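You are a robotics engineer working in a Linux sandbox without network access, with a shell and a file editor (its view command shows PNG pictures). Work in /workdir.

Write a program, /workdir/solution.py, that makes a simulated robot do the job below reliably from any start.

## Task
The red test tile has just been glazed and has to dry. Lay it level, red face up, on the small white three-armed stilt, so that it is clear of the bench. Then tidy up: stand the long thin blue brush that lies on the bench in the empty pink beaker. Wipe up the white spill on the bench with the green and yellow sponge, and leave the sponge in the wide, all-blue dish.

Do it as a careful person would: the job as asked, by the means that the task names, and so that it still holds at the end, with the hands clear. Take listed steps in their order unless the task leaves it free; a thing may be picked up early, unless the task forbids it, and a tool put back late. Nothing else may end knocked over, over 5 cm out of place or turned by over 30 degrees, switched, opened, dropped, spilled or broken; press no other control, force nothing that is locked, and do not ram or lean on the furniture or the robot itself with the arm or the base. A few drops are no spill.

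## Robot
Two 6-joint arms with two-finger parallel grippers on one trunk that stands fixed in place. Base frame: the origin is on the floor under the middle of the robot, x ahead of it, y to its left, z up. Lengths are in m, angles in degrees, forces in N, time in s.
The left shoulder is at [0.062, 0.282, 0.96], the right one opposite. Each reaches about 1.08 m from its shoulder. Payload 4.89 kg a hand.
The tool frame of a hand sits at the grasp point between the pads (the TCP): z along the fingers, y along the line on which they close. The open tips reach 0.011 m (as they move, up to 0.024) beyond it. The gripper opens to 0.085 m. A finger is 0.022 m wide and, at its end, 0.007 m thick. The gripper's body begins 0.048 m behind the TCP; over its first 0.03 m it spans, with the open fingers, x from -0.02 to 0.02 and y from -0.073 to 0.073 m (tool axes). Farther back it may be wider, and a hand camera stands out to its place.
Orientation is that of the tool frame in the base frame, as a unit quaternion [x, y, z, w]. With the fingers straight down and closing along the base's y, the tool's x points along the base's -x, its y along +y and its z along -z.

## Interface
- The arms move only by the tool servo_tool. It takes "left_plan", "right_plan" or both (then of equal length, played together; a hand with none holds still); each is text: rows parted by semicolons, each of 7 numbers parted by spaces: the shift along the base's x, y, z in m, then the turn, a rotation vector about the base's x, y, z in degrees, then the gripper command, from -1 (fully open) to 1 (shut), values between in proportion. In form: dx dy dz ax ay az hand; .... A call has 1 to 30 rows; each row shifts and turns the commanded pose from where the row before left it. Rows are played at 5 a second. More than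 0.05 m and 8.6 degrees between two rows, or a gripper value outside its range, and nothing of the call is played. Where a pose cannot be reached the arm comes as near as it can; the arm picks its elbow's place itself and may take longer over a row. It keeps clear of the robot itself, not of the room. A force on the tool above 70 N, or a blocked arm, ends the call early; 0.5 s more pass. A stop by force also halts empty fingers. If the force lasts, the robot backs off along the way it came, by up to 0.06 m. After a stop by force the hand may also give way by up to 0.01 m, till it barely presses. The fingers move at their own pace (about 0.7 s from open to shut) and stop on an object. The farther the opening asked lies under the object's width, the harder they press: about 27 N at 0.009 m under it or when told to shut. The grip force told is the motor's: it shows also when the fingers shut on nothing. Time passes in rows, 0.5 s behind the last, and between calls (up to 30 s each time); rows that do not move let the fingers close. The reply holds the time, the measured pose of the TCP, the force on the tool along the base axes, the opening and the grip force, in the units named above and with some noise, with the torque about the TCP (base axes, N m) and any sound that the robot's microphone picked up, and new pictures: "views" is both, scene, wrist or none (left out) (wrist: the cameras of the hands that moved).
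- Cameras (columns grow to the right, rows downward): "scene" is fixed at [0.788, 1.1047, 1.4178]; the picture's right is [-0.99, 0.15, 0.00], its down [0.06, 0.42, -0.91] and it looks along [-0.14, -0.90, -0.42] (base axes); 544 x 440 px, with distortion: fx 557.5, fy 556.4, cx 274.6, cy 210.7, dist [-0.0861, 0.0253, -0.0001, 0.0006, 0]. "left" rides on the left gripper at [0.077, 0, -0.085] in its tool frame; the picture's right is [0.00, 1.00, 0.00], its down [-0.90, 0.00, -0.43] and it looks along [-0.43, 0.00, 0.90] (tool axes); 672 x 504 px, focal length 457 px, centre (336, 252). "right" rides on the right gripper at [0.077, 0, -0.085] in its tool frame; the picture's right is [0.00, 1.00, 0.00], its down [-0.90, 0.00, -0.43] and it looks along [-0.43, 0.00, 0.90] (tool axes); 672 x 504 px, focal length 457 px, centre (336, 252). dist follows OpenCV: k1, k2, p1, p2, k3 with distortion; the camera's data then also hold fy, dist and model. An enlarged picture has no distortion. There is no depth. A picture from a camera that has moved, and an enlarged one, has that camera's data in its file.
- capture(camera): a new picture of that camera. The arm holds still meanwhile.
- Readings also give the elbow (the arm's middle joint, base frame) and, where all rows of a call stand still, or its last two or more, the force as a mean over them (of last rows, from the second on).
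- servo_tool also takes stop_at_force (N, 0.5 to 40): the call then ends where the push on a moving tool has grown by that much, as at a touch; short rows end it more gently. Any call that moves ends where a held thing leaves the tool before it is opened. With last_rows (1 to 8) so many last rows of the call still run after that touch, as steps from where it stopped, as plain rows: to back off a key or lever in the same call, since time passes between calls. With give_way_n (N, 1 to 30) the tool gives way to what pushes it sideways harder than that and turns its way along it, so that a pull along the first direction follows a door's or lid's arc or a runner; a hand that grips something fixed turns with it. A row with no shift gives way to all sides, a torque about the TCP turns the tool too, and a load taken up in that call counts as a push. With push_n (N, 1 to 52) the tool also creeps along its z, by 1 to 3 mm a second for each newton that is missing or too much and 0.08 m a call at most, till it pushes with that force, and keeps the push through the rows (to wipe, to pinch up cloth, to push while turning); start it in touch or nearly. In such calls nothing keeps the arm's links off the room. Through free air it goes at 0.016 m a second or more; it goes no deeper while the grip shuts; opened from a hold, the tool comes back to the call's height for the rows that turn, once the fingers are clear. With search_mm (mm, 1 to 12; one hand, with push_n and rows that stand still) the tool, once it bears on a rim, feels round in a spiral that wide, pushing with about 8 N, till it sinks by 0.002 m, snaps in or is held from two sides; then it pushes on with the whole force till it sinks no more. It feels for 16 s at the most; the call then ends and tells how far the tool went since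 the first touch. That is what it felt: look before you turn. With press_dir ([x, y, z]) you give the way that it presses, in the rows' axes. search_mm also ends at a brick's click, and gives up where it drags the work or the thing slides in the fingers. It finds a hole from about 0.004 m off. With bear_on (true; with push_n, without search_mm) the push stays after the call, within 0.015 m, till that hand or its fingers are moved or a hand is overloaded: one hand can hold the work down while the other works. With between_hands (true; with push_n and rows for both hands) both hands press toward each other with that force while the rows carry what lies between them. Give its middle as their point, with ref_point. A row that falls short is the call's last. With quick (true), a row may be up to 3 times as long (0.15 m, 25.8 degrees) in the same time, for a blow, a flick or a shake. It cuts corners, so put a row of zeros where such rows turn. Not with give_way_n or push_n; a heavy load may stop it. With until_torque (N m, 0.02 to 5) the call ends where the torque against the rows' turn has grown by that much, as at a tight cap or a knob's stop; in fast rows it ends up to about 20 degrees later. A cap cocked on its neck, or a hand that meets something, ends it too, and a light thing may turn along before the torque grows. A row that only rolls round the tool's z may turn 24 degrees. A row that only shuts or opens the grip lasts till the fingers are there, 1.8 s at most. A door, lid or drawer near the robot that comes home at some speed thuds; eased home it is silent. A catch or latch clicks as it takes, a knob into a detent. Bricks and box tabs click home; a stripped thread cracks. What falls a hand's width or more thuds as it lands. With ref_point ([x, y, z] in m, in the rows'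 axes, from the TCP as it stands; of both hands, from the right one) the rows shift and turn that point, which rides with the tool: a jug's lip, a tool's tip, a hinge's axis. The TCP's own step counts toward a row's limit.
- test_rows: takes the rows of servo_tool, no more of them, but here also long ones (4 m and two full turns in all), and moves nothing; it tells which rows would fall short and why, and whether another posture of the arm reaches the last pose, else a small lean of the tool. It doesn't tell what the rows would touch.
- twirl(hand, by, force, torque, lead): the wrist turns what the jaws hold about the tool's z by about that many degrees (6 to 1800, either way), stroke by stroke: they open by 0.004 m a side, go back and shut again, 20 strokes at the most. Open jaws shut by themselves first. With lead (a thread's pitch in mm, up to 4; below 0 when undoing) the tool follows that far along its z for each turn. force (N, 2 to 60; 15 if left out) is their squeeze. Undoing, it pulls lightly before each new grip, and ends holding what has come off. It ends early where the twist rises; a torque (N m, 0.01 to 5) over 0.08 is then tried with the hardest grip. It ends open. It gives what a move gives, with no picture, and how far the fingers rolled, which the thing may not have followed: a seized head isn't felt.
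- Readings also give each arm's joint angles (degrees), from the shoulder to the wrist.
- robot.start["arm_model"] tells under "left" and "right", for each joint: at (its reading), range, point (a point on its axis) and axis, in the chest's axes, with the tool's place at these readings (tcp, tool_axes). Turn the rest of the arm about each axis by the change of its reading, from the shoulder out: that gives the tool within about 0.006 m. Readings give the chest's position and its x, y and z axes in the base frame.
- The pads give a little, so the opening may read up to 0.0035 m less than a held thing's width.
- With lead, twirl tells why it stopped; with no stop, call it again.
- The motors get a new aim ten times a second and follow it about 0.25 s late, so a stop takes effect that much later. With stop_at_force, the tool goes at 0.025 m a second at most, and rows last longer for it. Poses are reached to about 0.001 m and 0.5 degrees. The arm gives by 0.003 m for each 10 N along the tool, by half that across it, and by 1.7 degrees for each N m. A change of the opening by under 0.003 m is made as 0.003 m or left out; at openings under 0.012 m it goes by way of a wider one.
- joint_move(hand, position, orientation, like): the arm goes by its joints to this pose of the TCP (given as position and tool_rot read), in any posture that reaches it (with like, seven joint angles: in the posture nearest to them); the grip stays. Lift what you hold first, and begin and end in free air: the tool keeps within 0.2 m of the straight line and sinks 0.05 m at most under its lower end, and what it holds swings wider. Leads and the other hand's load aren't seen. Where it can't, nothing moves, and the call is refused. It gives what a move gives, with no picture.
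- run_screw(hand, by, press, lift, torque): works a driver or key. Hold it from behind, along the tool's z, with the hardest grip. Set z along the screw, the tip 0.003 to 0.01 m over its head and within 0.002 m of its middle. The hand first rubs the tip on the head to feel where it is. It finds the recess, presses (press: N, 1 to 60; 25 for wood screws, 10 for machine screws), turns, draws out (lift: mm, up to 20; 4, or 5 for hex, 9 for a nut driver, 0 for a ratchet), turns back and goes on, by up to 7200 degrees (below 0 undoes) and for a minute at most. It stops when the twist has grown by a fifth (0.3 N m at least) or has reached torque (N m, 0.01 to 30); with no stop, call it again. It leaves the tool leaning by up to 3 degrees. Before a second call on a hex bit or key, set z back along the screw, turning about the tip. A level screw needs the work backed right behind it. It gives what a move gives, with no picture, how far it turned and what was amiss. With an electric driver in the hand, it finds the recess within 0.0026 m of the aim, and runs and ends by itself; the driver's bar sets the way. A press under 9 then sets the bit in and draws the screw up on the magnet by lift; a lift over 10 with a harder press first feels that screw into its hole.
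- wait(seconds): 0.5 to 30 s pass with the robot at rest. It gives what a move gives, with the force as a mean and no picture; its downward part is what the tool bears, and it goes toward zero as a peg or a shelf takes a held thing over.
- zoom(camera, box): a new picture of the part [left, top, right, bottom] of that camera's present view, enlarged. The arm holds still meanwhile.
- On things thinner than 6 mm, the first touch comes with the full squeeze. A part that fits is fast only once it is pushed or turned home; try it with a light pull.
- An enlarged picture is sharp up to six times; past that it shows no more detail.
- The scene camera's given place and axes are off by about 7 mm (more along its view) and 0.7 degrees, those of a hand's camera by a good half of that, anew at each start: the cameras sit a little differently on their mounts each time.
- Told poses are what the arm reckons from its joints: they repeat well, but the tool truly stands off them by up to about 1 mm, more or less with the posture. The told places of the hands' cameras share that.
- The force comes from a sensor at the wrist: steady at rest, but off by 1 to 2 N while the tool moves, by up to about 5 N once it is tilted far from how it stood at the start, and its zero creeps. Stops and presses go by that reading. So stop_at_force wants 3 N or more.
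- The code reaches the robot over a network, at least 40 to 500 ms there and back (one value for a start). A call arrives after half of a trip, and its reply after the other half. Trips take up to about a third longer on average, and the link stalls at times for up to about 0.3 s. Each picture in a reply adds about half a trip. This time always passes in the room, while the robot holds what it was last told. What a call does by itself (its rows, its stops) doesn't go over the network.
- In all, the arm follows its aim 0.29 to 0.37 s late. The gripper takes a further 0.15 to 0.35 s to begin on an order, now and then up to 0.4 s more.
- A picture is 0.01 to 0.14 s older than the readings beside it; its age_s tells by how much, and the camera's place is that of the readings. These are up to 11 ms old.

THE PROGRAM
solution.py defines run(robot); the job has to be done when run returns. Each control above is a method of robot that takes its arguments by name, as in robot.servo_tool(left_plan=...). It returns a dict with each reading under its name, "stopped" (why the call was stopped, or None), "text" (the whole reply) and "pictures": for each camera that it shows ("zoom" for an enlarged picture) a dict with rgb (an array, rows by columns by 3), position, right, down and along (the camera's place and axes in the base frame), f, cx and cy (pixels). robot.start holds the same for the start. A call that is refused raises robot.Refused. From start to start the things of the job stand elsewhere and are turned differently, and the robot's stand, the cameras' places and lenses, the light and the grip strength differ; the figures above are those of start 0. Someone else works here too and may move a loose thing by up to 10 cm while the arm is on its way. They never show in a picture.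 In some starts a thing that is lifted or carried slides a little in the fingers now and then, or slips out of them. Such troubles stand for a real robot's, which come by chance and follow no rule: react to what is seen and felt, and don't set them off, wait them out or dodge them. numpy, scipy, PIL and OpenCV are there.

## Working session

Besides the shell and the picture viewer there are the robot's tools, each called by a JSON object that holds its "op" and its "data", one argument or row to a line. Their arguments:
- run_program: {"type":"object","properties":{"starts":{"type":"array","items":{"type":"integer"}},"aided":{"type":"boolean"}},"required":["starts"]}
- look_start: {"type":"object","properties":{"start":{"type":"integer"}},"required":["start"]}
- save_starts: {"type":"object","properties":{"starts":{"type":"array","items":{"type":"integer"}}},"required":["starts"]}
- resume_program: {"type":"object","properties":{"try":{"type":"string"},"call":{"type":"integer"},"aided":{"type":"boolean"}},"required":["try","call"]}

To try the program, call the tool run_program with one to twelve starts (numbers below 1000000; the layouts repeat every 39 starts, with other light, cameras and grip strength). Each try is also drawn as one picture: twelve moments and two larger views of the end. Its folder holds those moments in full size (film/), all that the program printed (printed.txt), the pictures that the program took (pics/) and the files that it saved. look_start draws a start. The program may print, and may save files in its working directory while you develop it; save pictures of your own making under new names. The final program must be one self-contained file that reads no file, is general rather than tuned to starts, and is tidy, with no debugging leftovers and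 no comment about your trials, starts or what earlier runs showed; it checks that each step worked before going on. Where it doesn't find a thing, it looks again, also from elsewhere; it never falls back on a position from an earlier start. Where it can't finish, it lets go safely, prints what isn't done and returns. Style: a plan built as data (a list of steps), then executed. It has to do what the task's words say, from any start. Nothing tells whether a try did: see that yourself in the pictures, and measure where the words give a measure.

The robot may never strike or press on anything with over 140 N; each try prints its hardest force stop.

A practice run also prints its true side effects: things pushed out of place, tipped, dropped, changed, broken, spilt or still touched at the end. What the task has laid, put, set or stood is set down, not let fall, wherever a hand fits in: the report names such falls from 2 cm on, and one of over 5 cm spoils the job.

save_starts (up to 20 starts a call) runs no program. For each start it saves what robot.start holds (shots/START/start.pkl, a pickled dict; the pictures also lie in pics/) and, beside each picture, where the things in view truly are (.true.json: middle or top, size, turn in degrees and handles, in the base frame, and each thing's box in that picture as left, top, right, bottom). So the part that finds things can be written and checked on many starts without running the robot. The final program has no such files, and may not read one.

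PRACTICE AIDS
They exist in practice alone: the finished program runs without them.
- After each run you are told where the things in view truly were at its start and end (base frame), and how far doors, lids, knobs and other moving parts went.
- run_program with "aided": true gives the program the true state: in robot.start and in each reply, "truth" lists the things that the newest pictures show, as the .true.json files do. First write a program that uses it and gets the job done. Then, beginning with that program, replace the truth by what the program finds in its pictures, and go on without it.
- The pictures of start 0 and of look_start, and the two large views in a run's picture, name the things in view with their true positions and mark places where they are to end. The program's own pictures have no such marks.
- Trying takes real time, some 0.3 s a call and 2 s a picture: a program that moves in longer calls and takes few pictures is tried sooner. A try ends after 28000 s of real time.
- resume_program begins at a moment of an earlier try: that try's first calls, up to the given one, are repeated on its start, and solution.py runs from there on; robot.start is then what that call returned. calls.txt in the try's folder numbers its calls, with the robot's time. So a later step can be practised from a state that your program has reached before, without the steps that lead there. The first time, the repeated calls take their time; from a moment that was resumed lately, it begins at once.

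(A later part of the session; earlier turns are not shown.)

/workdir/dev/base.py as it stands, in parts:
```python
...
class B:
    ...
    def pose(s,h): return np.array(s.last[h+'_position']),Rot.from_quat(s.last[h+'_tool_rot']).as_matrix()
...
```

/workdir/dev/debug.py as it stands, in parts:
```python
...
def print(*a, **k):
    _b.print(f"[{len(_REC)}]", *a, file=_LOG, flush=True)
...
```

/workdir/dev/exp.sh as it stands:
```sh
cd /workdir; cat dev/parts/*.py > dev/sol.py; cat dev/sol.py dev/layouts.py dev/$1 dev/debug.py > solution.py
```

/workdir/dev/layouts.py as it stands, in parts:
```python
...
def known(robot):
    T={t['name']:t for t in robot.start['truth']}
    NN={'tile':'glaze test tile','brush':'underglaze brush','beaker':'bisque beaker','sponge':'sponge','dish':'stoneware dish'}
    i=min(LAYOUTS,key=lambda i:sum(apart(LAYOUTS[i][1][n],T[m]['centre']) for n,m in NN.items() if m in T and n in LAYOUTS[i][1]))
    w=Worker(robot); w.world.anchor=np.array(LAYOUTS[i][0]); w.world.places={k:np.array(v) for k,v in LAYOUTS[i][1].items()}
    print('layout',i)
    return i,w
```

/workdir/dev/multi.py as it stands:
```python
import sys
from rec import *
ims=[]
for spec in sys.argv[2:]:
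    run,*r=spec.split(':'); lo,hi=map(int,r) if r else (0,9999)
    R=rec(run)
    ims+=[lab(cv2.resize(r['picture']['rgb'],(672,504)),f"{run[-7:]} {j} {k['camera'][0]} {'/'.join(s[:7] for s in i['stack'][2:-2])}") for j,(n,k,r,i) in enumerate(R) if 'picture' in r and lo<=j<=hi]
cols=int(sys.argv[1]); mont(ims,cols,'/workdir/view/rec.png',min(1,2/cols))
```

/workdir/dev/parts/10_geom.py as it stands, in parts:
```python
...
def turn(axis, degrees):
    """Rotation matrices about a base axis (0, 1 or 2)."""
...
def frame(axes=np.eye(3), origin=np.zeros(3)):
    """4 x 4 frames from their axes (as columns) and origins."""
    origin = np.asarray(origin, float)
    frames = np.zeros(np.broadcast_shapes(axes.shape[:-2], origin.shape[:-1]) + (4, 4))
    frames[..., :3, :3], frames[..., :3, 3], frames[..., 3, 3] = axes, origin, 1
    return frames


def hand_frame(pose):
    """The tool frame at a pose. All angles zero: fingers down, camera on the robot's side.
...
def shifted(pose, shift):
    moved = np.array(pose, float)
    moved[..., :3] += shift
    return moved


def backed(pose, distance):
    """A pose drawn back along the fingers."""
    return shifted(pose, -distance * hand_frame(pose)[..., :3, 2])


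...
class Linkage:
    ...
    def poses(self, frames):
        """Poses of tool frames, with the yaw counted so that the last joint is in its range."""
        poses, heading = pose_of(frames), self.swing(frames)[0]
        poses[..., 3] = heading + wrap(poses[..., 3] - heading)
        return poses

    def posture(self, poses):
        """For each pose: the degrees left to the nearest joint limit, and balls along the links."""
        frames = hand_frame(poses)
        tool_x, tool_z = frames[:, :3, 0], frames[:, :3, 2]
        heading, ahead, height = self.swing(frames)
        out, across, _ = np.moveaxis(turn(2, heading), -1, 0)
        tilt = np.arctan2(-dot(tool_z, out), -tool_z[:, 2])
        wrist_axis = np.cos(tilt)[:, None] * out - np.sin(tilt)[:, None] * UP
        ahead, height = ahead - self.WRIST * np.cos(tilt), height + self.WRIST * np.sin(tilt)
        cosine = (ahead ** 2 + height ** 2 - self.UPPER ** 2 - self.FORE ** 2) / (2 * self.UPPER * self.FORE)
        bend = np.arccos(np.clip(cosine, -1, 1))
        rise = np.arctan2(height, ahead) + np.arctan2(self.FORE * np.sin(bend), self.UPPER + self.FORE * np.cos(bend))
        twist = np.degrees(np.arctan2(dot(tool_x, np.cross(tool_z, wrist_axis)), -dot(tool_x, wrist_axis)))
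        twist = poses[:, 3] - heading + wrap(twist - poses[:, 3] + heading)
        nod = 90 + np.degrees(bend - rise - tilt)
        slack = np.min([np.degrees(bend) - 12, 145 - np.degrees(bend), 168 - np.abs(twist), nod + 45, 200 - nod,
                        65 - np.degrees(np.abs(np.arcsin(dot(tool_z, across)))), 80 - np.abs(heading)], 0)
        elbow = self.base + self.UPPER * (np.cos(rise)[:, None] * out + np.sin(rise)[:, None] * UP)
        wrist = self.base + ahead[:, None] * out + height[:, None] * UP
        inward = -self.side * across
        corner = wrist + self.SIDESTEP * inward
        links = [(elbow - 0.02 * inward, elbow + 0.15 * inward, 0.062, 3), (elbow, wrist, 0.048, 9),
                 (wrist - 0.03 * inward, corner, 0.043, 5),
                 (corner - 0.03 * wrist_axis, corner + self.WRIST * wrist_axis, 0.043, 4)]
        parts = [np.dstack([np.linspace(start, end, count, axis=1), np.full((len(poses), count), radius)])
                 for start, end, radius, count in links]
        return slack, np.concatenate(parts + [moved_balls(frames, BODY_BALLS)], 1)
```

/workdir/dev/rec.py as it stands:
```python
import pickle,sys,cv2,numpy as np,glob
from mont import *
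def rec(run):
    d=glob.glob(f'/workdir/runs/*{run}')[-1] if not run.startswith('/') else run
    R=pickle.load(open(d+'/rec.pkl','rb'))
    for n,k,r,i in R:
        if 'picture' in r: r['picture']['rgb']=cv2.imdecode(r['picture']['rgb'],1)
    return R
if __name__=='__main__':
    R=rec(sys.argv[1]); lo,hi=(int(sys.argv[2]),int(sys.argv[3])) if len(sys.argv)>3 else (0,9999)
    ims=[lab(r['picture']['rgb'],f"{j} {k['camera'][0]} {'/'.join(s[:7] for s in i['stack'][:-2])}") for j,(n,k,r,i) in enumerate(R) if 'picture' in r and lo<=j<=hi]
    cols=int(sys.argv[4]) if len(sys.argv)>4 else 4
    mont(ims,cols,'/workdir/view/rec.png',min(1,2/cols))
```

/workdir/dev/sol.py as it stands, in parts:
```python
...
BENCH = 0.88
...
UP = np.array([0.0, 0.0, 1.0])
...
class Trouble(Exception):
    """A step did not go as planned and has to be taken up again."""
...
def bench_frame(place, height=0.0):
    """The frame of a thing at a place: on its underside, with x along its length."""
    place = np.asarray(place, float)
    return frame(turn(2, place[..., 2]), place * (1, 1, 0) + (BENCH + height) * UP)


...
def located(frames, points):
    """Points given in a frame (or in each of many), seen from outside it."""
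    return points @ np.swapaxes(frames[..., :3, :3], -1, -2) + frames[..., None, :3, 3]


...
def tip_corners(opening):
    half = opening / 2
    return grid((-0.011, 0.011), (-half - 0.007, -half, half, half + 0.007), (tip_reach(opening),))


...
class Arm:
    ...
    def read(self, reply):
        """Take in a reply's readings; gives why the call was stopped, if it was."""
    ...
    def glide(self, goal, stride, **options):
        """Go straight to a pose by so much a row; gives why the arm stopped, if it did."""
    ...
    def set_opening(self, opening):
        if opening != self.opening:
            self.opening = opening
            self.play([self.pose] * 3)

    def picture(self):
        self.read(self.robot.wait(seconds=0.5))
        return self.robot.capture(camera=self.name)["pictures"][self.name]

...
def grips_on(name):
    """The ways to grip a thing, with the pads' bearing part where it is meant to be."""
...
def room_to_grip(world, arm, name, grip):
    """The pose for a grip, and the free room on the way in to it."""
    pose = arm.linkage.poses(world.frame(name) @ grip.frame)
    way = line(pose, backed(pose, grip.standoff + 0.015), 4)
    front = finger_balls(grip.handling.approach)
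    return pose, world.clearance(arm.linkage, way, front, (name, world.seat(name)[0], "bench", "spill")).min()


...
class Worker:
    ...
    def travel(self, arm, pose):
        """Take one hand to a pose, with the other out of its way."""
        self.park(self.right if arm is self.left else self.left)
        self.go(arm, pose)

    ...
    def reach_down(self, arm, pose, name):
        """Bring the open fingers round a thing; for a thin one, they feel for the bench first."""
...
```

View /workdir/view/a.png

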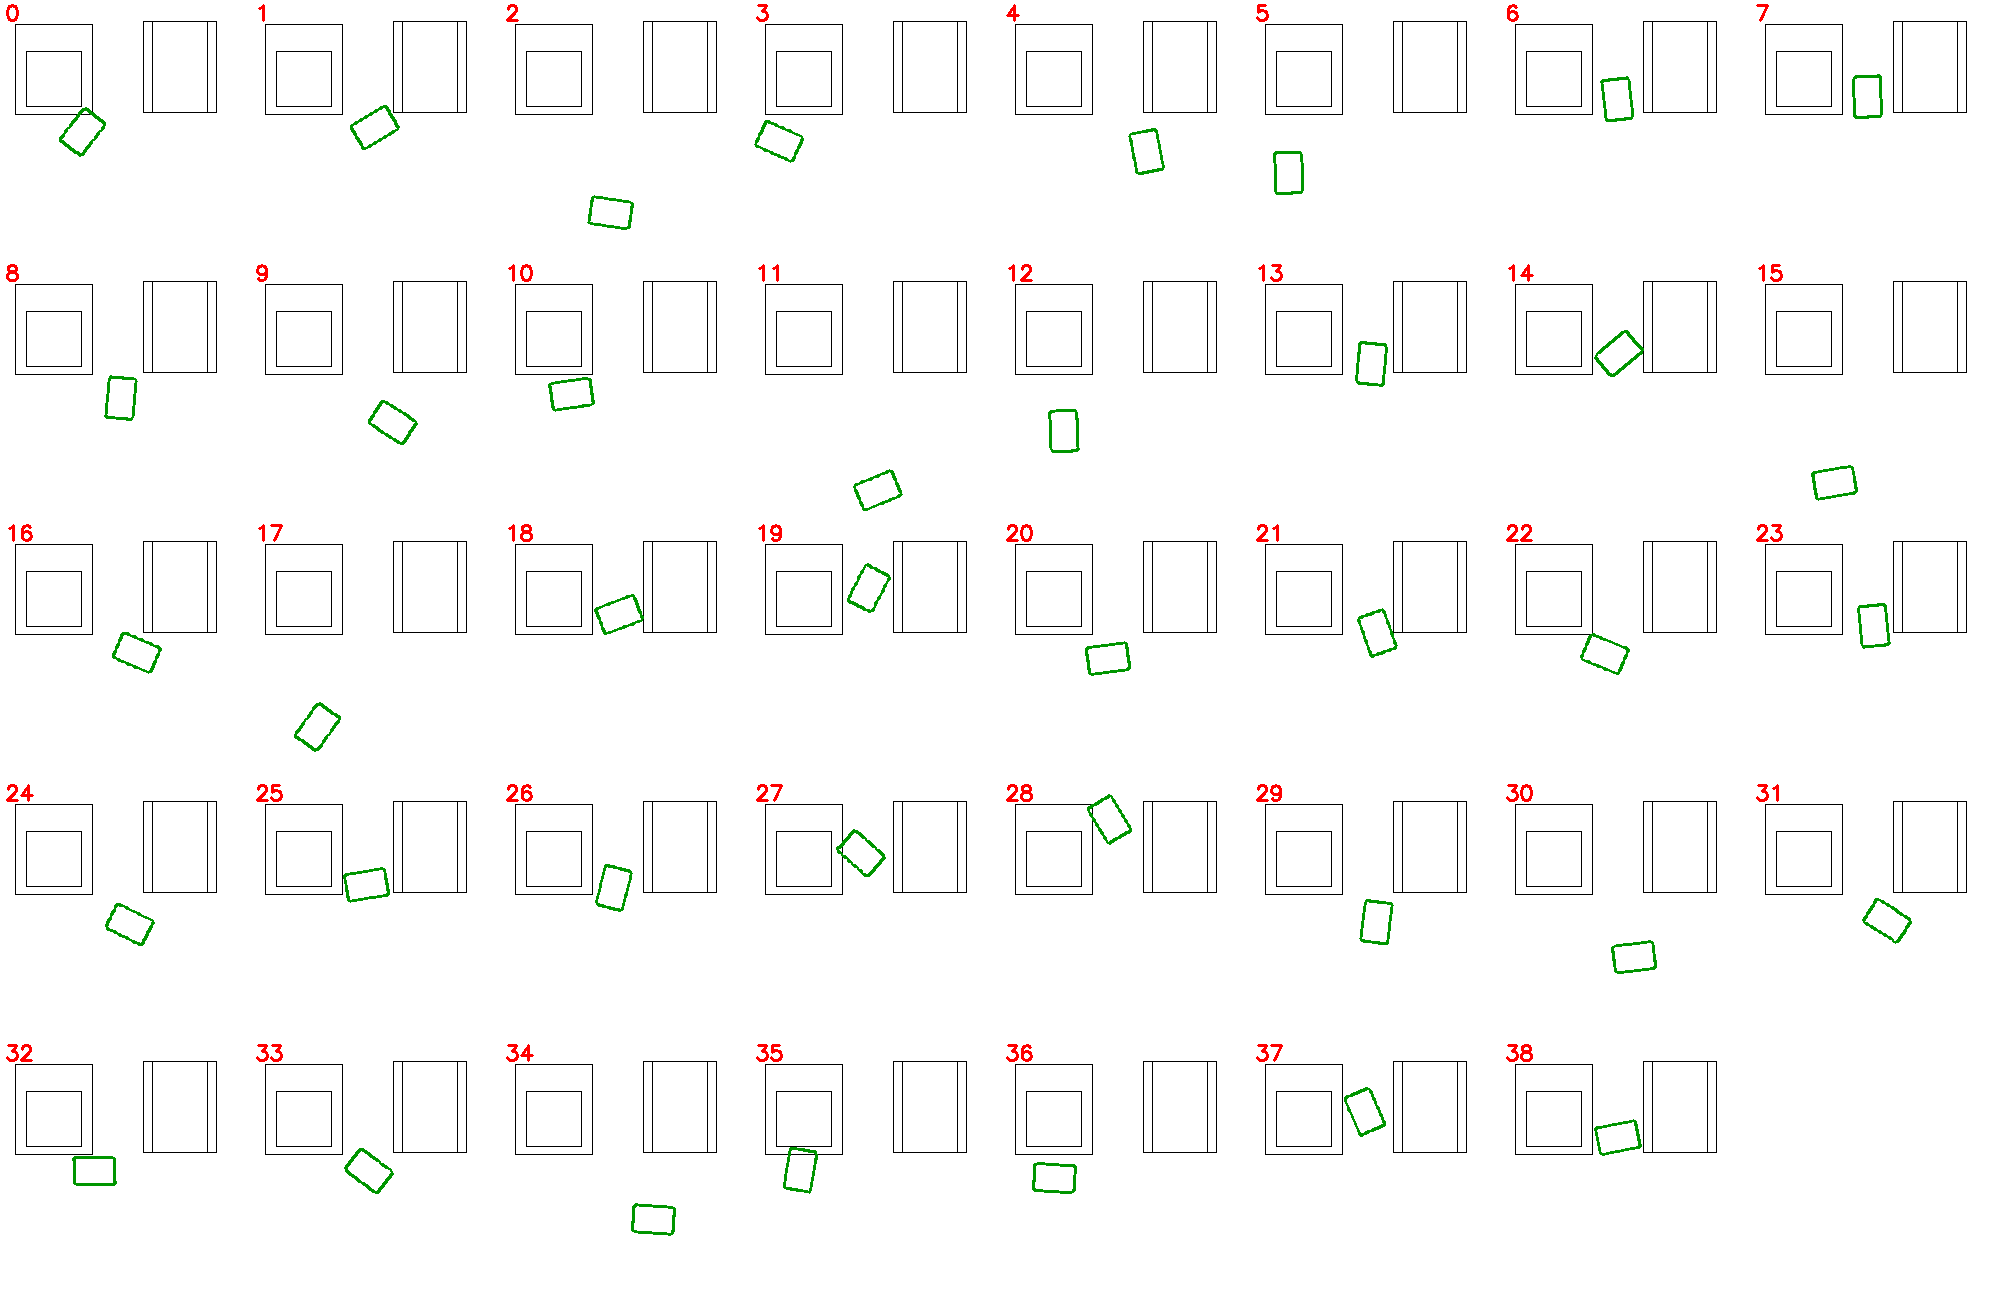

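View /workdir/view/b.png

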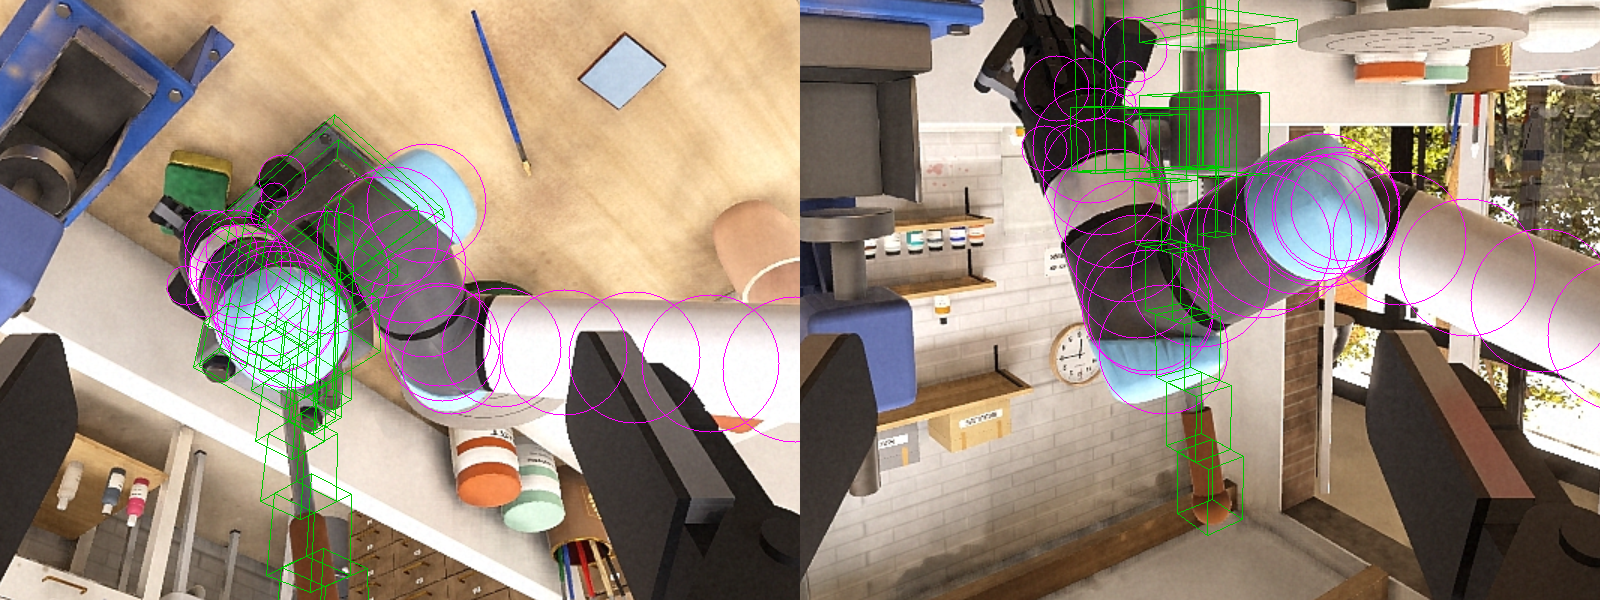

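```bash
cd /workdir/dev; python3 - <<'EOF'
import re
p='parts/10_geom.py'; s=open(p).read()
s=s.replace("""                 (wrist - 0.03 * inward, corner, 0.043, 5),
""","""                 (wrist, wrist, 0.07, 1), (wrist - 0.03 * inward, corner, 0.048, 5),
""")
open(p,'w').write(s)
EOF
cat >> NOTES.tmp <<'EOF'
EOF
rm NOTES.tmp
cat > exp_b.py <<'EOF'
def run(robot):
    import os,re
    i,w=known(robot)
    print(os.getcwd(), [k for k in robot.start])
    m=re.search(r'start(\d+)',os.getcwd())
    S=int(m.group(1))//39 if m else int(robot.start['pictures']['scene']['f']*1000)%4
    grips=[g for g in grips_on('sponge')]
    opts=[(min(r,.015)-g.cost,a,g,p) for a in w.arms for g in grips for p,r in [room_to_grip(w.world,a,'sponge',g)] if r>.005]
    _,a,g,p=max(opts,key=lambda o:o[0])
    print('S',S,a.name,p.round(3))
    a.set_opening(.078)
    w.travel(a,backed(p,g.standoff)); w.reach_down(a,p,'sponge')
    a.set_opening(.02 if S==3 else .028)
    def do(pose,stride=.004,pic=False):
        st=a.glide(pose,stride); print(a.pose.round(3).tolist(),a.width,a.squeeze,a.force,st)
        if pic: a.picture()
        if st: raise Trouble(st)
    do(shifted(a.pose,.006*UP))
    p0=a.pose.copy(); X=np.array([1.,0,0])
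    hinge=np.array([w.world.anchor[0],p0[1],BENCH+.006])
    try:
      if S==0:
        for ang in (15,30,45):
            f=frame(turn(1,ang),hinge)@frame(origin=-hinge)@hand_frame(p0)
            do(shifted(a.linkage.poses(f),-.004*X),pic=True)
        for k in range(5): do(shifted(a.pose,(-.009,0,.009)),pic=k%2)
      if S==1:
        for k in range(6):
            for sg in (1,-1): do(p0+(-.006*k,0,.004,25*sg,0,0),.02,pic=k%3==2)
      if S==2:
        for k in range(4): do(shifted(a.pose,.009*UP),pic=k%2)
        for k in range(6): do(shifted(a.pose,(-.01,0,.003)),pic=k%2)
      if S==3:
        do(shifted(a.pose,.008*UP))
        for k in range(8): do(shifted(a.pose,(-.01,0,0)),pic=k%2)
    except Trouble: pass
    a.picture()
    a.glide(shifted(a.pose,(-.03,0,.03)),.01); a.picture()
EOF
sh exp.sh exp_b.py
```

```text
(no output)
```

{"op": "run_program", "data": {
  "starts": [35,74,113,152],
  "aided": true
}}

```text
start 35: the program ran to its end; ended at 53 s after 25 calls; force stops 0; side effects: clay sponge was laid on the spill, not wiped over it; picture: runs/013_start35/film.png
truly, at the start (base frame, m): glaze test tile middle [0.683, 0.038, 0.884], turned 51.0 degrees; kiln stilt middle [0.57, 0.184, 0.884], turned 91.0 degrees; underglaze brush middle [0.873, 0.029, 0.884], turned -25.0 degrees; bisque beaker middle [0.765, 0.478, 0.932], turned 25.0 degrees; sponge middle [0.901, 0.158, 0.896]; stoneware dish middle [0.787, -0.425, 0.895], turned 5.0 degrees; underglaze pan middle [0.66, -0.313, 0.89], turned -90.0 degrees; clay slug middle [0.63, -0.5, 0.902], turned -90.0 degrees
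truly, at the end (base frame, m): glaze test tile middle [0.683, 0.038, 0.884], turned 51.0 degrees; kiln stilt middle [0.57, 0.184, 0.884], turned 91.0 degrees; underglaze brush middle [0.873, 0.029, 0.884], turned -25.0 degrees; bisque beaker middle [0.765, 0.478, 0.932], turned 25.0 degrees; sponge middle [0.898, 0.161, 0.896]; stoneware dish middle [0.787, -0.425, 0.895], turned 5.0 degrees; clay bench cloths drawer middle [0.756, 0.171, 0.76], slid to 0.0 (shut 0.0, open 0.317); powdered enamel plaque middle [0.63, 0.247, 0.882], turned -80.0 degrees; tile press ram middle [1.015, 0.15, 1.009], slid to -0.0 (shut 0.0, open 0.06); clay bench tools drawer middle [0.756, 0.171, 0.65], slid to 0.0 (shut 0.0, open 0.317); banding wheel top middle [1.02, 0.42, 0.96], turned to -0.0 degrees (shut 0.0, open 360.0); banding wheel middle [1.02, 0.42, 0.915], turned -90.0 degrees; tile press lever middle [0.993, 0.108, 1.233], turned to -0.0 degrees (shut 0.0, open 70.0); clay slug middle [0.63, -0.5, 0.902], turned -90.0 degrees; clay extruder ram middle [1.01, -0.13, 1.156], slid to -0.0 (shut 0.0, open 0.075)
truly, parts that move: tile press ram slides from 0 (shut) to 60 (open) mm: -0 at the start, -0 to -0 on the way, -0 at the end; clay bench cloths drawer slides from 0 (shut) to 317 (open) mm: 0 at the start, 0 to 0 on the way, 0 at the end; banding wheel top turns from 0 (shut) to 360 (open) degrees: -0 at the start, -0 to -0 on the way, -0 at the end; tile press lever turns from 0 (shut) to 70 (open) degrees: -0 at the start, -0 to -0 on the way, -0 at the end; clay bench tools drawer slides from 0 (shut) to 317 (open) mm: 0 at the start, 0 to 0 on the way, 0 at the end; clay extruder ram slides from 0 (shut) to 75 (open) mm: -0 at the start, -0 to -0 on the way, -0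 at the end

start 74: the program ran to its end; ended at 66 s after 32 calls; force stops 0; side effects: clay sponge is still touched; clay sponge was laid on the spill, not wiped over it; picture: runs/013_start74/film.png
truly, at the start (base frame, m): glaze test tile middle [0.683, 0.038, 0.884], turned 51.0 degrees; kiln stilt middle [0.57, 0.184, 0.884], turned 91.0 degrees; underglaze brush middle [0.873, 0.029, 0.884], turned -25.0 degrees; bisque beaker middle [0.765, 0.478, 0.932], turned 25.0 degrees; sponge middle [0.901, 0.158, 0.896]; stoneware dish middle [0.787, -0.425, 0.895], turned 5.0 degrees; powdered enamel plaque middle [0.63, 0.247, 0.882], turned -80.0 degrees
truly, at the end (base frame, m): glaze test tile middle [0.683, 0.038, 0.884], turned 51.0 degrees; kiln stilt middle [0.57, 0.184, 0.884], turned 91.0 degrees; underglaze brush middle [0.873, 0.029, 0.884], turned -25.0 degrees; bisque beaker middle [0.765, 0.478, 0.932], turned 25.0 degrees; sponge middle [0.896, 0.146, 0.899]; stoneware dish middle [0.787, -0.425, 0.895], turned 5.0 degrees; tile press ram middle [1.015, 0.15, 1.009], slid to -0.0 (shut 0.0, open 0.06); clay bench cloths drawer middle [0.756, 0.171, 0.76], slid to 0.0 (shut 0.0, open 0.317); powdered enamel plaque middle [0.63, 0.247, 0.882], turned -80.0 degrees; clay bench tools drawer middle [0.756, 0.171, 0.65], slid to 0.0 (shut 0.0, open 0.317); banding wheel top middle [1.02, 0.42, 0.96], turned to -0.0 degrees (shut 0.0, open 360.0); banding wheel middle [1.02, 0.42, 0.915], turned -90.0 degrees; tile press lever middle [0.993, 0.108, 1.233], turned to -0.0 degrees (shut 0.0, open 70.0); clay slug middle [0.63, -0.5, 0.902], turned -90.0 degrees
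truly, parts that move: tile press ram slides from 0 (shut) to 60 (open) mm: -0 at the start, -0 to -0 on the way, -0 at the end; clay bench cloths drawer slides from 0 (shut) to 317 (open) mm: 0 at the start, 0 to 0 on the way, 0 at the end; banding wheel top turns from 0 (shut) to 360 (open) degrees: -0 at the start, -0 to -0 on the way, -0 at the end; tile press lever turns from 0 (shut) to 70 (open) degrees: -0 at the start, -0 to -0 on the way, -0 at the end; clay bench tools drawer slides from 0 (shut) to 317 (open) mm: 0 at the start, 0 to 0 on the way, 0 at the end; clay extruder ram slides from 0 (shut) to 75 (open) mm: -0 at the start, -0 to -0 on the way, -0 at the end

start 113: the program ran to its end; ended at 35 s after 24 calls; force stops 0; side effects: clay sponge was laid on the spill, not wiped over it; picture: runs/013_start113/film.png
truly, at the start (base frame, m): glaze test tile middle [0.683, 0.038, 0.884], turned 51.0 degrees; kiln stilt middle [0.57, 0.184, 0.884], turned 91.0 degrees; underglaze brush middle [0.873, 0.029, 0.884], turned -25.0 degrees; bisque beaker middle [0.765, 0.478, 0.932], turned 25.0 degrees; sponge middle [0.9, 0.158, 0.896]; stoneware dish middle [0.787, -0.425, 0.895], turned 5.0 degrees; powdered enamel plaque middle [0.63, 0.247, 0.882], turned -80.0 degrees
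truly, at the end (base frame, m): glaze test tile middle [0.683, 0.038, 0.884], turned 51.0 degrees; kiln stilt middle [0.57, 0.184, 0.884], turned 91.0 degrees; underglaze brush middle [0.873, 0.029, 0.884], turned -25.0 degrees; bisque beaker middle [0.765, 0.478, 0.932], turned 25.0 degrees; sponge middle [0.899, 0.16, 0.896]; stoneware dish middle [0.787, -0.425, 0.895], turned 5.0 degrees; tile press ram middle [1.015, 0.15, 1.009], slid to -0.0 (shut 0.0, open 0.06); clay bench cloths drawer middle [0.756, 0.171, 0.76], slid to 0.0 (shut 0.0, open 0.317); powdered enamel plaque middle [0.63, 0.247, 0.882], turned -80.0 degrees; tile press lever middle [0.993, 0.108, 1.233], turned to -0.0 degrees (shut 0.0, open 70.0); banding wheel top middle [1.02, 0.42, 0.96], turned to -0.0 degrees (shut 0.0, open 360.0); banding wheel middle [1.02, 0.42, 0.915], turned -90.0 degrees; clay bench tools drawer middle [0.756, 0.171, 0.65], slid to 0.0 (shut 0.0, open 0.317); clay extruder ram middle [1.01, -0.13, 1.156], slid to -0.0 (shut 0.0, open 0.075); clay slug middle [0.63, -0.5, 0.902], turned -90.0 degrees
truly, parts that move: tile press ram slides from 0 (shut) to 60 (open) mm: -0 at the start, -0 to -0 on the way, -0 at the end; clay bench cloths drawer slides from 0 (shut) to 317 (open) mm: 0 at the start, 0 to 0 on the way, 0 at the end; banding wheel top turns from 0 (shut) to 360 (open) degrees: -0 at the start, -0 to -0 on the way, -0 at the end; tile press lever turns from 0 (shut) to 70 (open) degrees: -0 at the start, -0 to -0 on the way, -0 at the end; clay bench tools drawer slides from 0 (shut) to 317 (open) mm: 0 at the start, 0 to 0 on the way, 0 at the end; clay extruder ram slides from 0 (shut) to 75 (open) mm: -0 at the start, -0 to -0 on the way, -0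 at the end

start 152: the program ran to its end; ended at 48 s after 29 calls; force stops 0; side effects: clay sponge is still touched; clay sponge was laid on the spill, not wiped over it; picture: runs/013_start152/film.png
truly, at the start (base frame, m): glaze test tile middle [0.683, 0.038, 0.884], turned 51.0 degrees; kiln stilt middle [0.57, 0.184, 0.884], turned 91.0 degrees; underglaze brush middle [0.873, 0.029, 0.884], turned -25.0 degrees; bisque beaker middle [0.765, 0.478, 0.932], turned 25.0 degrees; sponge middle [0.9, 0.158, 0.896]; stoneware dish middle [0.787, -0.425, 0.895], turned 5.0 degrees; powdered enamel plaque middle [0.63, 0.247, 0.882], turned -80.0 degrees
truly, at the end (base frame, m): glaze test tile middle [0.683, 0.038, 0.884], turned 51.0 degrees; kiln stilt middle [0.57, 0.184, 0.884], turned 91.0 degrees; underglaze brush middle [0.873, 0.029, 0.884], turned -25.0 degrees; bisque beaker middle [0.765, 0.478, 0.932], turned 25.0 degrees; sponge middle [0.886, 0.151, 0.897]; stoneware dish middle [0.787, -0.425, 0.895], turned 5.0 degrees; clay bench cloths drawer middle [0.756, 0.171, 0.76], slid to 0.0 (shut 0.0, open 0.317); powdered enamel plaque middle [0.63, 0.247, 0.882], turned -80.0 degrees; tile press ram middle [1.015, 0.15, 1.009], slid to -0.0 (shut 0.0, open 0.06); clay bench tools drawer middle [0.756, 0.171, 0.65], slid to 0.0 (shut 0.0, open 0.317); banding wheel top middle [1.02, 0.42, 0.96], turned to -0.0 degrees (shut 0.0, open 360.0); banding wheel middle [1.02, 0.42, 0.915], turned -90.0 degrees; tile press lever middle [0.993, 0.108, 1.233], turned to -0.0 degrees (shut 0.0, open 70.0); clay extruder ram middle [1.01, -0.13, 1.156], slid to -0.0 (shut 0.0, open 0.075); clay slug middle [0.63, -0.5, 0.902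], turned -90.0 degrees
truly, parts that move: tile press ram slides from 0 (shut) to 60 (open) mm: -0 at the start, -0 to -0 on the way, -0 at the end; clay bench cloths drawer slides from 0 (shut) to 317 (open) mm: 0 at the start, 0 to 0 on the way, 0 at the end; banding wheel top turns from 0 (shut) to 360 (open) degrees: -0 at the start, -0 to -0 on the way, -0 at the end; tile press lever turns from 0 (shut) to 70 (open) degrees: -0 at the start, -0 to -0 on the way, -0 at the end; clay bench tools drawer slides from 0 (shut) to 317 (open) mm: 0 at the start, 0 to 0 on the way, 0 at the end; clay extruder ram slides from 0 (shut) to 75 (open) mm: -0 at the start, -0 to -0 on the way, -0 at the end
```

```bash
cd /workdir/dev; for s in 35 74 113 152; do echo == $s; cut -c1-170 ../runs/013_start$s/log.txt; done; python3 multi.py 6 013_start35 013_start74 013_start113 013_start152
```

```text
== 35
[0] layout 35
[0] /workdir/runs/013_start35 ['stopped', 'text', 'clock', 'left_position', 'left_tool_rot', 'left_contact_force', 'left_wrist_torque', 'left_grip_width', 'left_finger_fo
[0] S 0 left [ 0.901  0.158  0.912 -9.567  0.     0.   ]
[7] [0.901, 0.158, 0.92, -9.642, 0.143, -0.333] 0.0317 11.5 [-0.9  0.   2.3] None
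[8] [0.892, 0.162, 0.92, -9.074, -6.74, -2.032] 0.0317 11.5 [ 9.3 -1.6  1.6] None
[11] [0.892, 0.162, 0.92, -9.074, -6.74, -2.032] 0.0317 11.5 [ 9.  -1.6  1.2] None
[17] [0.84, 0.18, 0.911, -7.151, -19.899, -7.084] 0.031 9.4 [15.8 -4.8  1.7] None
[20] STOPPED stopped in row 3 (left hand): the held thing left the tool; the commanded pose is now the measured one ['do', 'glide', 'play']
[20] [0.83, 0.181, 0.915, -7.003, -20.859, -7.013] 0.0263 0.1 [ 0.7 -0.1 -1.4] stopped in row 3 (left hand): the held thing left the tool; the commanded pose is now the m
[25] calls 25 pics 5 real 357 cpu 0 clock [52.8]
== 74
[0] layout 35
[0] /workdir/runs/013_start74 ['stopped', 'text', 'clock', 'left_position', 'left_tool_rot', 'left_contact_force', 'left_wrist_torque', 'left_grip_width', 'left_finger_fo
[0] S 1 left [ 0.901  0.158  0.912 -9.567  0.     0.   ]
[7] [0.901, 0.159, 0.919, -9.518, -0.228, -0.019] 0.0312 11.0 [ 0.3 -0.3  2.9] None
[8] [0.901, 0.157, 0.922, 15.288, 0.053, -0.47] 0.0308 10.6 [ 1. -2.  1.] None
[9] [0.901, 0.16, 0.923, -34.191, -0.421, 0.59] 0.0308 10.7 [1.7 2.1 0. ] None
[10] [0.895, 0.157, 0.923, 15.061, -0.06, -0.455] 0.0308 9.7 [ 4.6 -1.1  0.1] None
[11] [0.895, 0.16, 0.923, -33.718, -0.166, 0.548] 0.0308 10.1 [ 4.4  1.7 -0.4] None
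[12] [0.89, 0.157, 0.923, 14.818, 0.139, -0.711] 0.0308 9.9 [ 7.6 -0.9  0.2] None
[15] [0.889, 0.16, 0.924, -33.611, -0.594, 0.778] 0.0308 10.0 [ 8.   1.2 -0.5] None
[18] [0.883, 0.158, 0.922, 14.363, 0.156, -0.597] 0.0308 9.6 [11.2 -1.3  0.3] None
[19] [0.882, 0.16, 0.924, -33.103, -0.24, 0.407] 0.0308 9.8 [11.5  0.7 -0.2] None
[20] [0.877, 0.157, 0.923, 14.25, -0.071, -0.569] 0.0304 9.9 [14.5 -1.1  0.3] None
[21] [0.877, 0.16, 0.924, -33.607, 0.021, 0.725] 0.0308 9.6 [13.2  1.   0.5] None
[22] [0.871, 0.158, 0.923, 14.365, -0.214, -0.782] 0.0308 9.4 [15.3 -0.7  1.1] None
[25] [0.87, 0.16, 0.924, -33.104, -0.338, 0.736] 0.0304 9.7 [12.3  2.   1.5] None
[30] STOPPED stopped in row 5 (left hand): the held thing left the tool; the commanded pose is now the measured one ['glide', 'play']
[32] calls 32 pics 6 real 451 cpu 1 clock [65.1]
== 113
[0] layout 35
[0] /workdir/runs/013_start113 ['stopped', 'text', 'clock', 'left_position', 'left_tool_rot', 'left_contact_force', 'left_wrist_torque', 'left_grip_width', 'left_finger_f
[0] S 2 left [ 0.901  0.158  0.912 -9.567  0.     0.   ]
[7] [0.901, 0.158, 0.918, -9.061, -0.219, -0.132] 0.0317 12.3 [-0.2 -0.2  2. ] None
[8] [0.902, 0.159, 0.926, -9.06, -0.325, -0.256] 0.0312 10.9 [ 1.   0.  -1.4] None
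[9] [0.901, 0.158, 0.934, -9.061, -0.21, -0.247] 0.0307 9.9 [ 2.5 -0.2 -3.5] None
[12] [0.902, 0.158, 0.942, -9.061, -0.21, -0.247] 0.0305 8.5 [ 3.5 -0.5 -5.4] None
[13] [0.902, 0.158, 0.95, -9.061, -0.096, -0.237] 0.03 7.3 [ 4.3  0.4 -6.6] None
[16] [0.894, 0.159, 0.953, -9.061, 0.237, -0.096] 0.0295 6.3 [ 9.6 -1.  -7.3] None
[17] STOPPED stopped in row 3 (left hand): the held thing left the tool; the commanded pose is now the measured one ['do', 'glide', 'play']
[17] [0.882, 0.159, 0.959, -9.061, -0.219, -0.132] 0.0276 0.1 [-0.1 -0.3  0. ] stopped in row 3 (left hand): the held thing left the tool; the commanded pose is now the m
[24] calls 24 pics 5 real 164 cpu 0 clock [34.7]
== 152
[0] layout 35
[0] /workdir/runs/013_start152 ['stopped', 'text', 'clock', 'left_position', 'left_tool_rot', 'left_contact_force', 'left_wrist_torque', 'left_grip_width', 'left_finger_f
[0] S 3 left [ 0.901  0.158  0.912 -9.567  0.     0.   ]
[7] [0.901, 0.158, 0.92, -9.289, 0.333, 0.142] 0.0248 16.9 [-0.1  0.8  3.5] None
[8] [0.901, 0.158, 0.926, -9.289, 0.219, 0.133] 0.0257 15.2 [ 1.  -0.2  0. ] None
[9] [0.893, 0.158, 0.925, -9.174, 0.562, 0.16] 0.0252 15.7 [7.9 0.  0.4] None
[10] [0.884, 0.158, 0.926, -9.173, 0.895, 0.302] 0.0252 15.6 [15.2  0.1 -0.8] None
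[13] [0.877, 0.159, 0.926, -9.171, 1.466, 0.347] 0.0252 15.5 [21.9 -0.6 -0.4] None
[14] [0.867, 0.158, 0.927, -9.635, 1.57, 0.478] 0.0236 10.1 [22.9 -0.3  1.4] None
[17] [0.858, 0.158, 0.928, -9.634, 1.685, 0.487] 0.0224 7.7 [22.9 -0.8  2.6] None
[18] [0.845, 0.157, 0.928, -9.516, 1.132, 0.209] 0.0219 3.6 [12.8 -0.9  3.9] None
[21] [0.835, 0.157, 0.928, -9.754, 1.132, 0.212] 0.0213 2.8 [12.  -0.1  2.6] None
[22] [0.826, 0.158, 0.927, -9.752, 1.237, 0.336] 0.0213 3.3 [16.8  0.1  2.8] None
[27] STOPPED stopped in row 3 (left hand): the held thing left the tool; the commanded pose is now the measured one ['glide', 'play']
[29] calls 29 pics 6 real 325 cpu 0 clock [47.2]
```

View /workdir/view/rec.png

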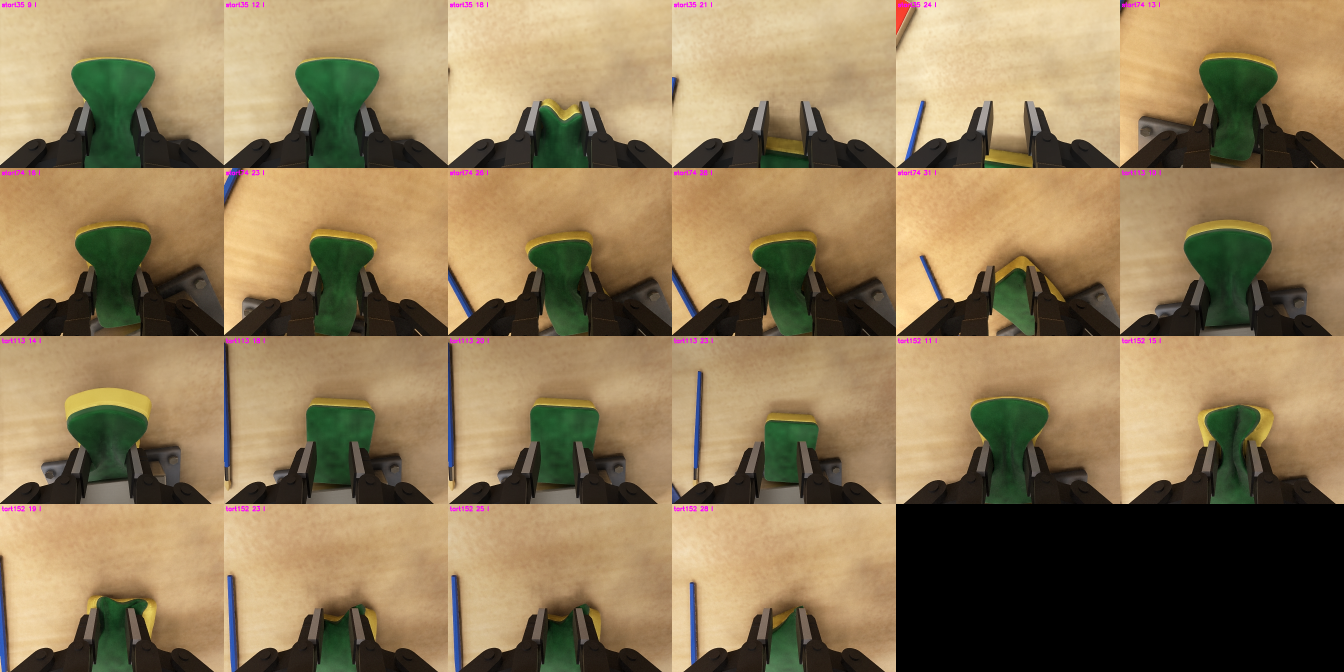

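```bash
cd /workdir/dev; cat > exp_b.py <<'EOF'
def run(robot):
    import os,re
    i,w=known(robot)
    S=int(re.search(r'start(\d+)',os.getcwd()).group(1))//39
    grips=[g for g in grips_on('sponge')]
    opts=[(min(r,.015)-g.cost,a,g,p) for a in w.arms for g in grips for p,r in [room_to_grip(w.world,a,'sponge',g)] if r>.005]
    _,a,g,p=max(opts,key=lambda o:o[0])
    asked,ahead,way=[(.02,.01,0),(0,.01,0),(.012,0,0),(.012,.012,40)][S]
    p=shifted(p,ahead*bench_frame(w.world.places['sponge'])[:3,0]*np.sign(bench_frame(w.world.places['sponge'])[0,0]))
    print('S',S,a.name,p.round(3))
    a.set_opening(.078)
    w.travel(a,backed(p,g.standoff))
    def at(opening,h):
        q=p.copy(); q[2]+=BENCH+h-located(hand_frame(p),tip_corners(opening))[:,2].min(); return q
    def do(pose,stride=.004,pic=False):
        st=a.glide(pose,stride); print(a.pose.round(3).tolist(),a.width,a.squeeze,a.force,st)
        if pic: a.picture()
        if st: raise Trouble(st)
    try:
        do(at(.06,.002))
        for o in (.06,.05,.04,.03):
            a.set_opening(o); do(at(o-.006,.002))
        a.set_opening(asked); do(at(.02,.001),pic=True)
        p0=a.pose.copy()
        for k in range(1,10): do(shifted(p0,-.009*k*turn(2,way)[:,0]),pic=k%2)
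    except Trouble: pass
    a.picture()
    a.set_opening(.06); a.glide(shifted(a.pose,(-.0,0,.05)),.01); a.picture()
EOF
sh exp.sh exp_b.py
```

```text
(no output)
```

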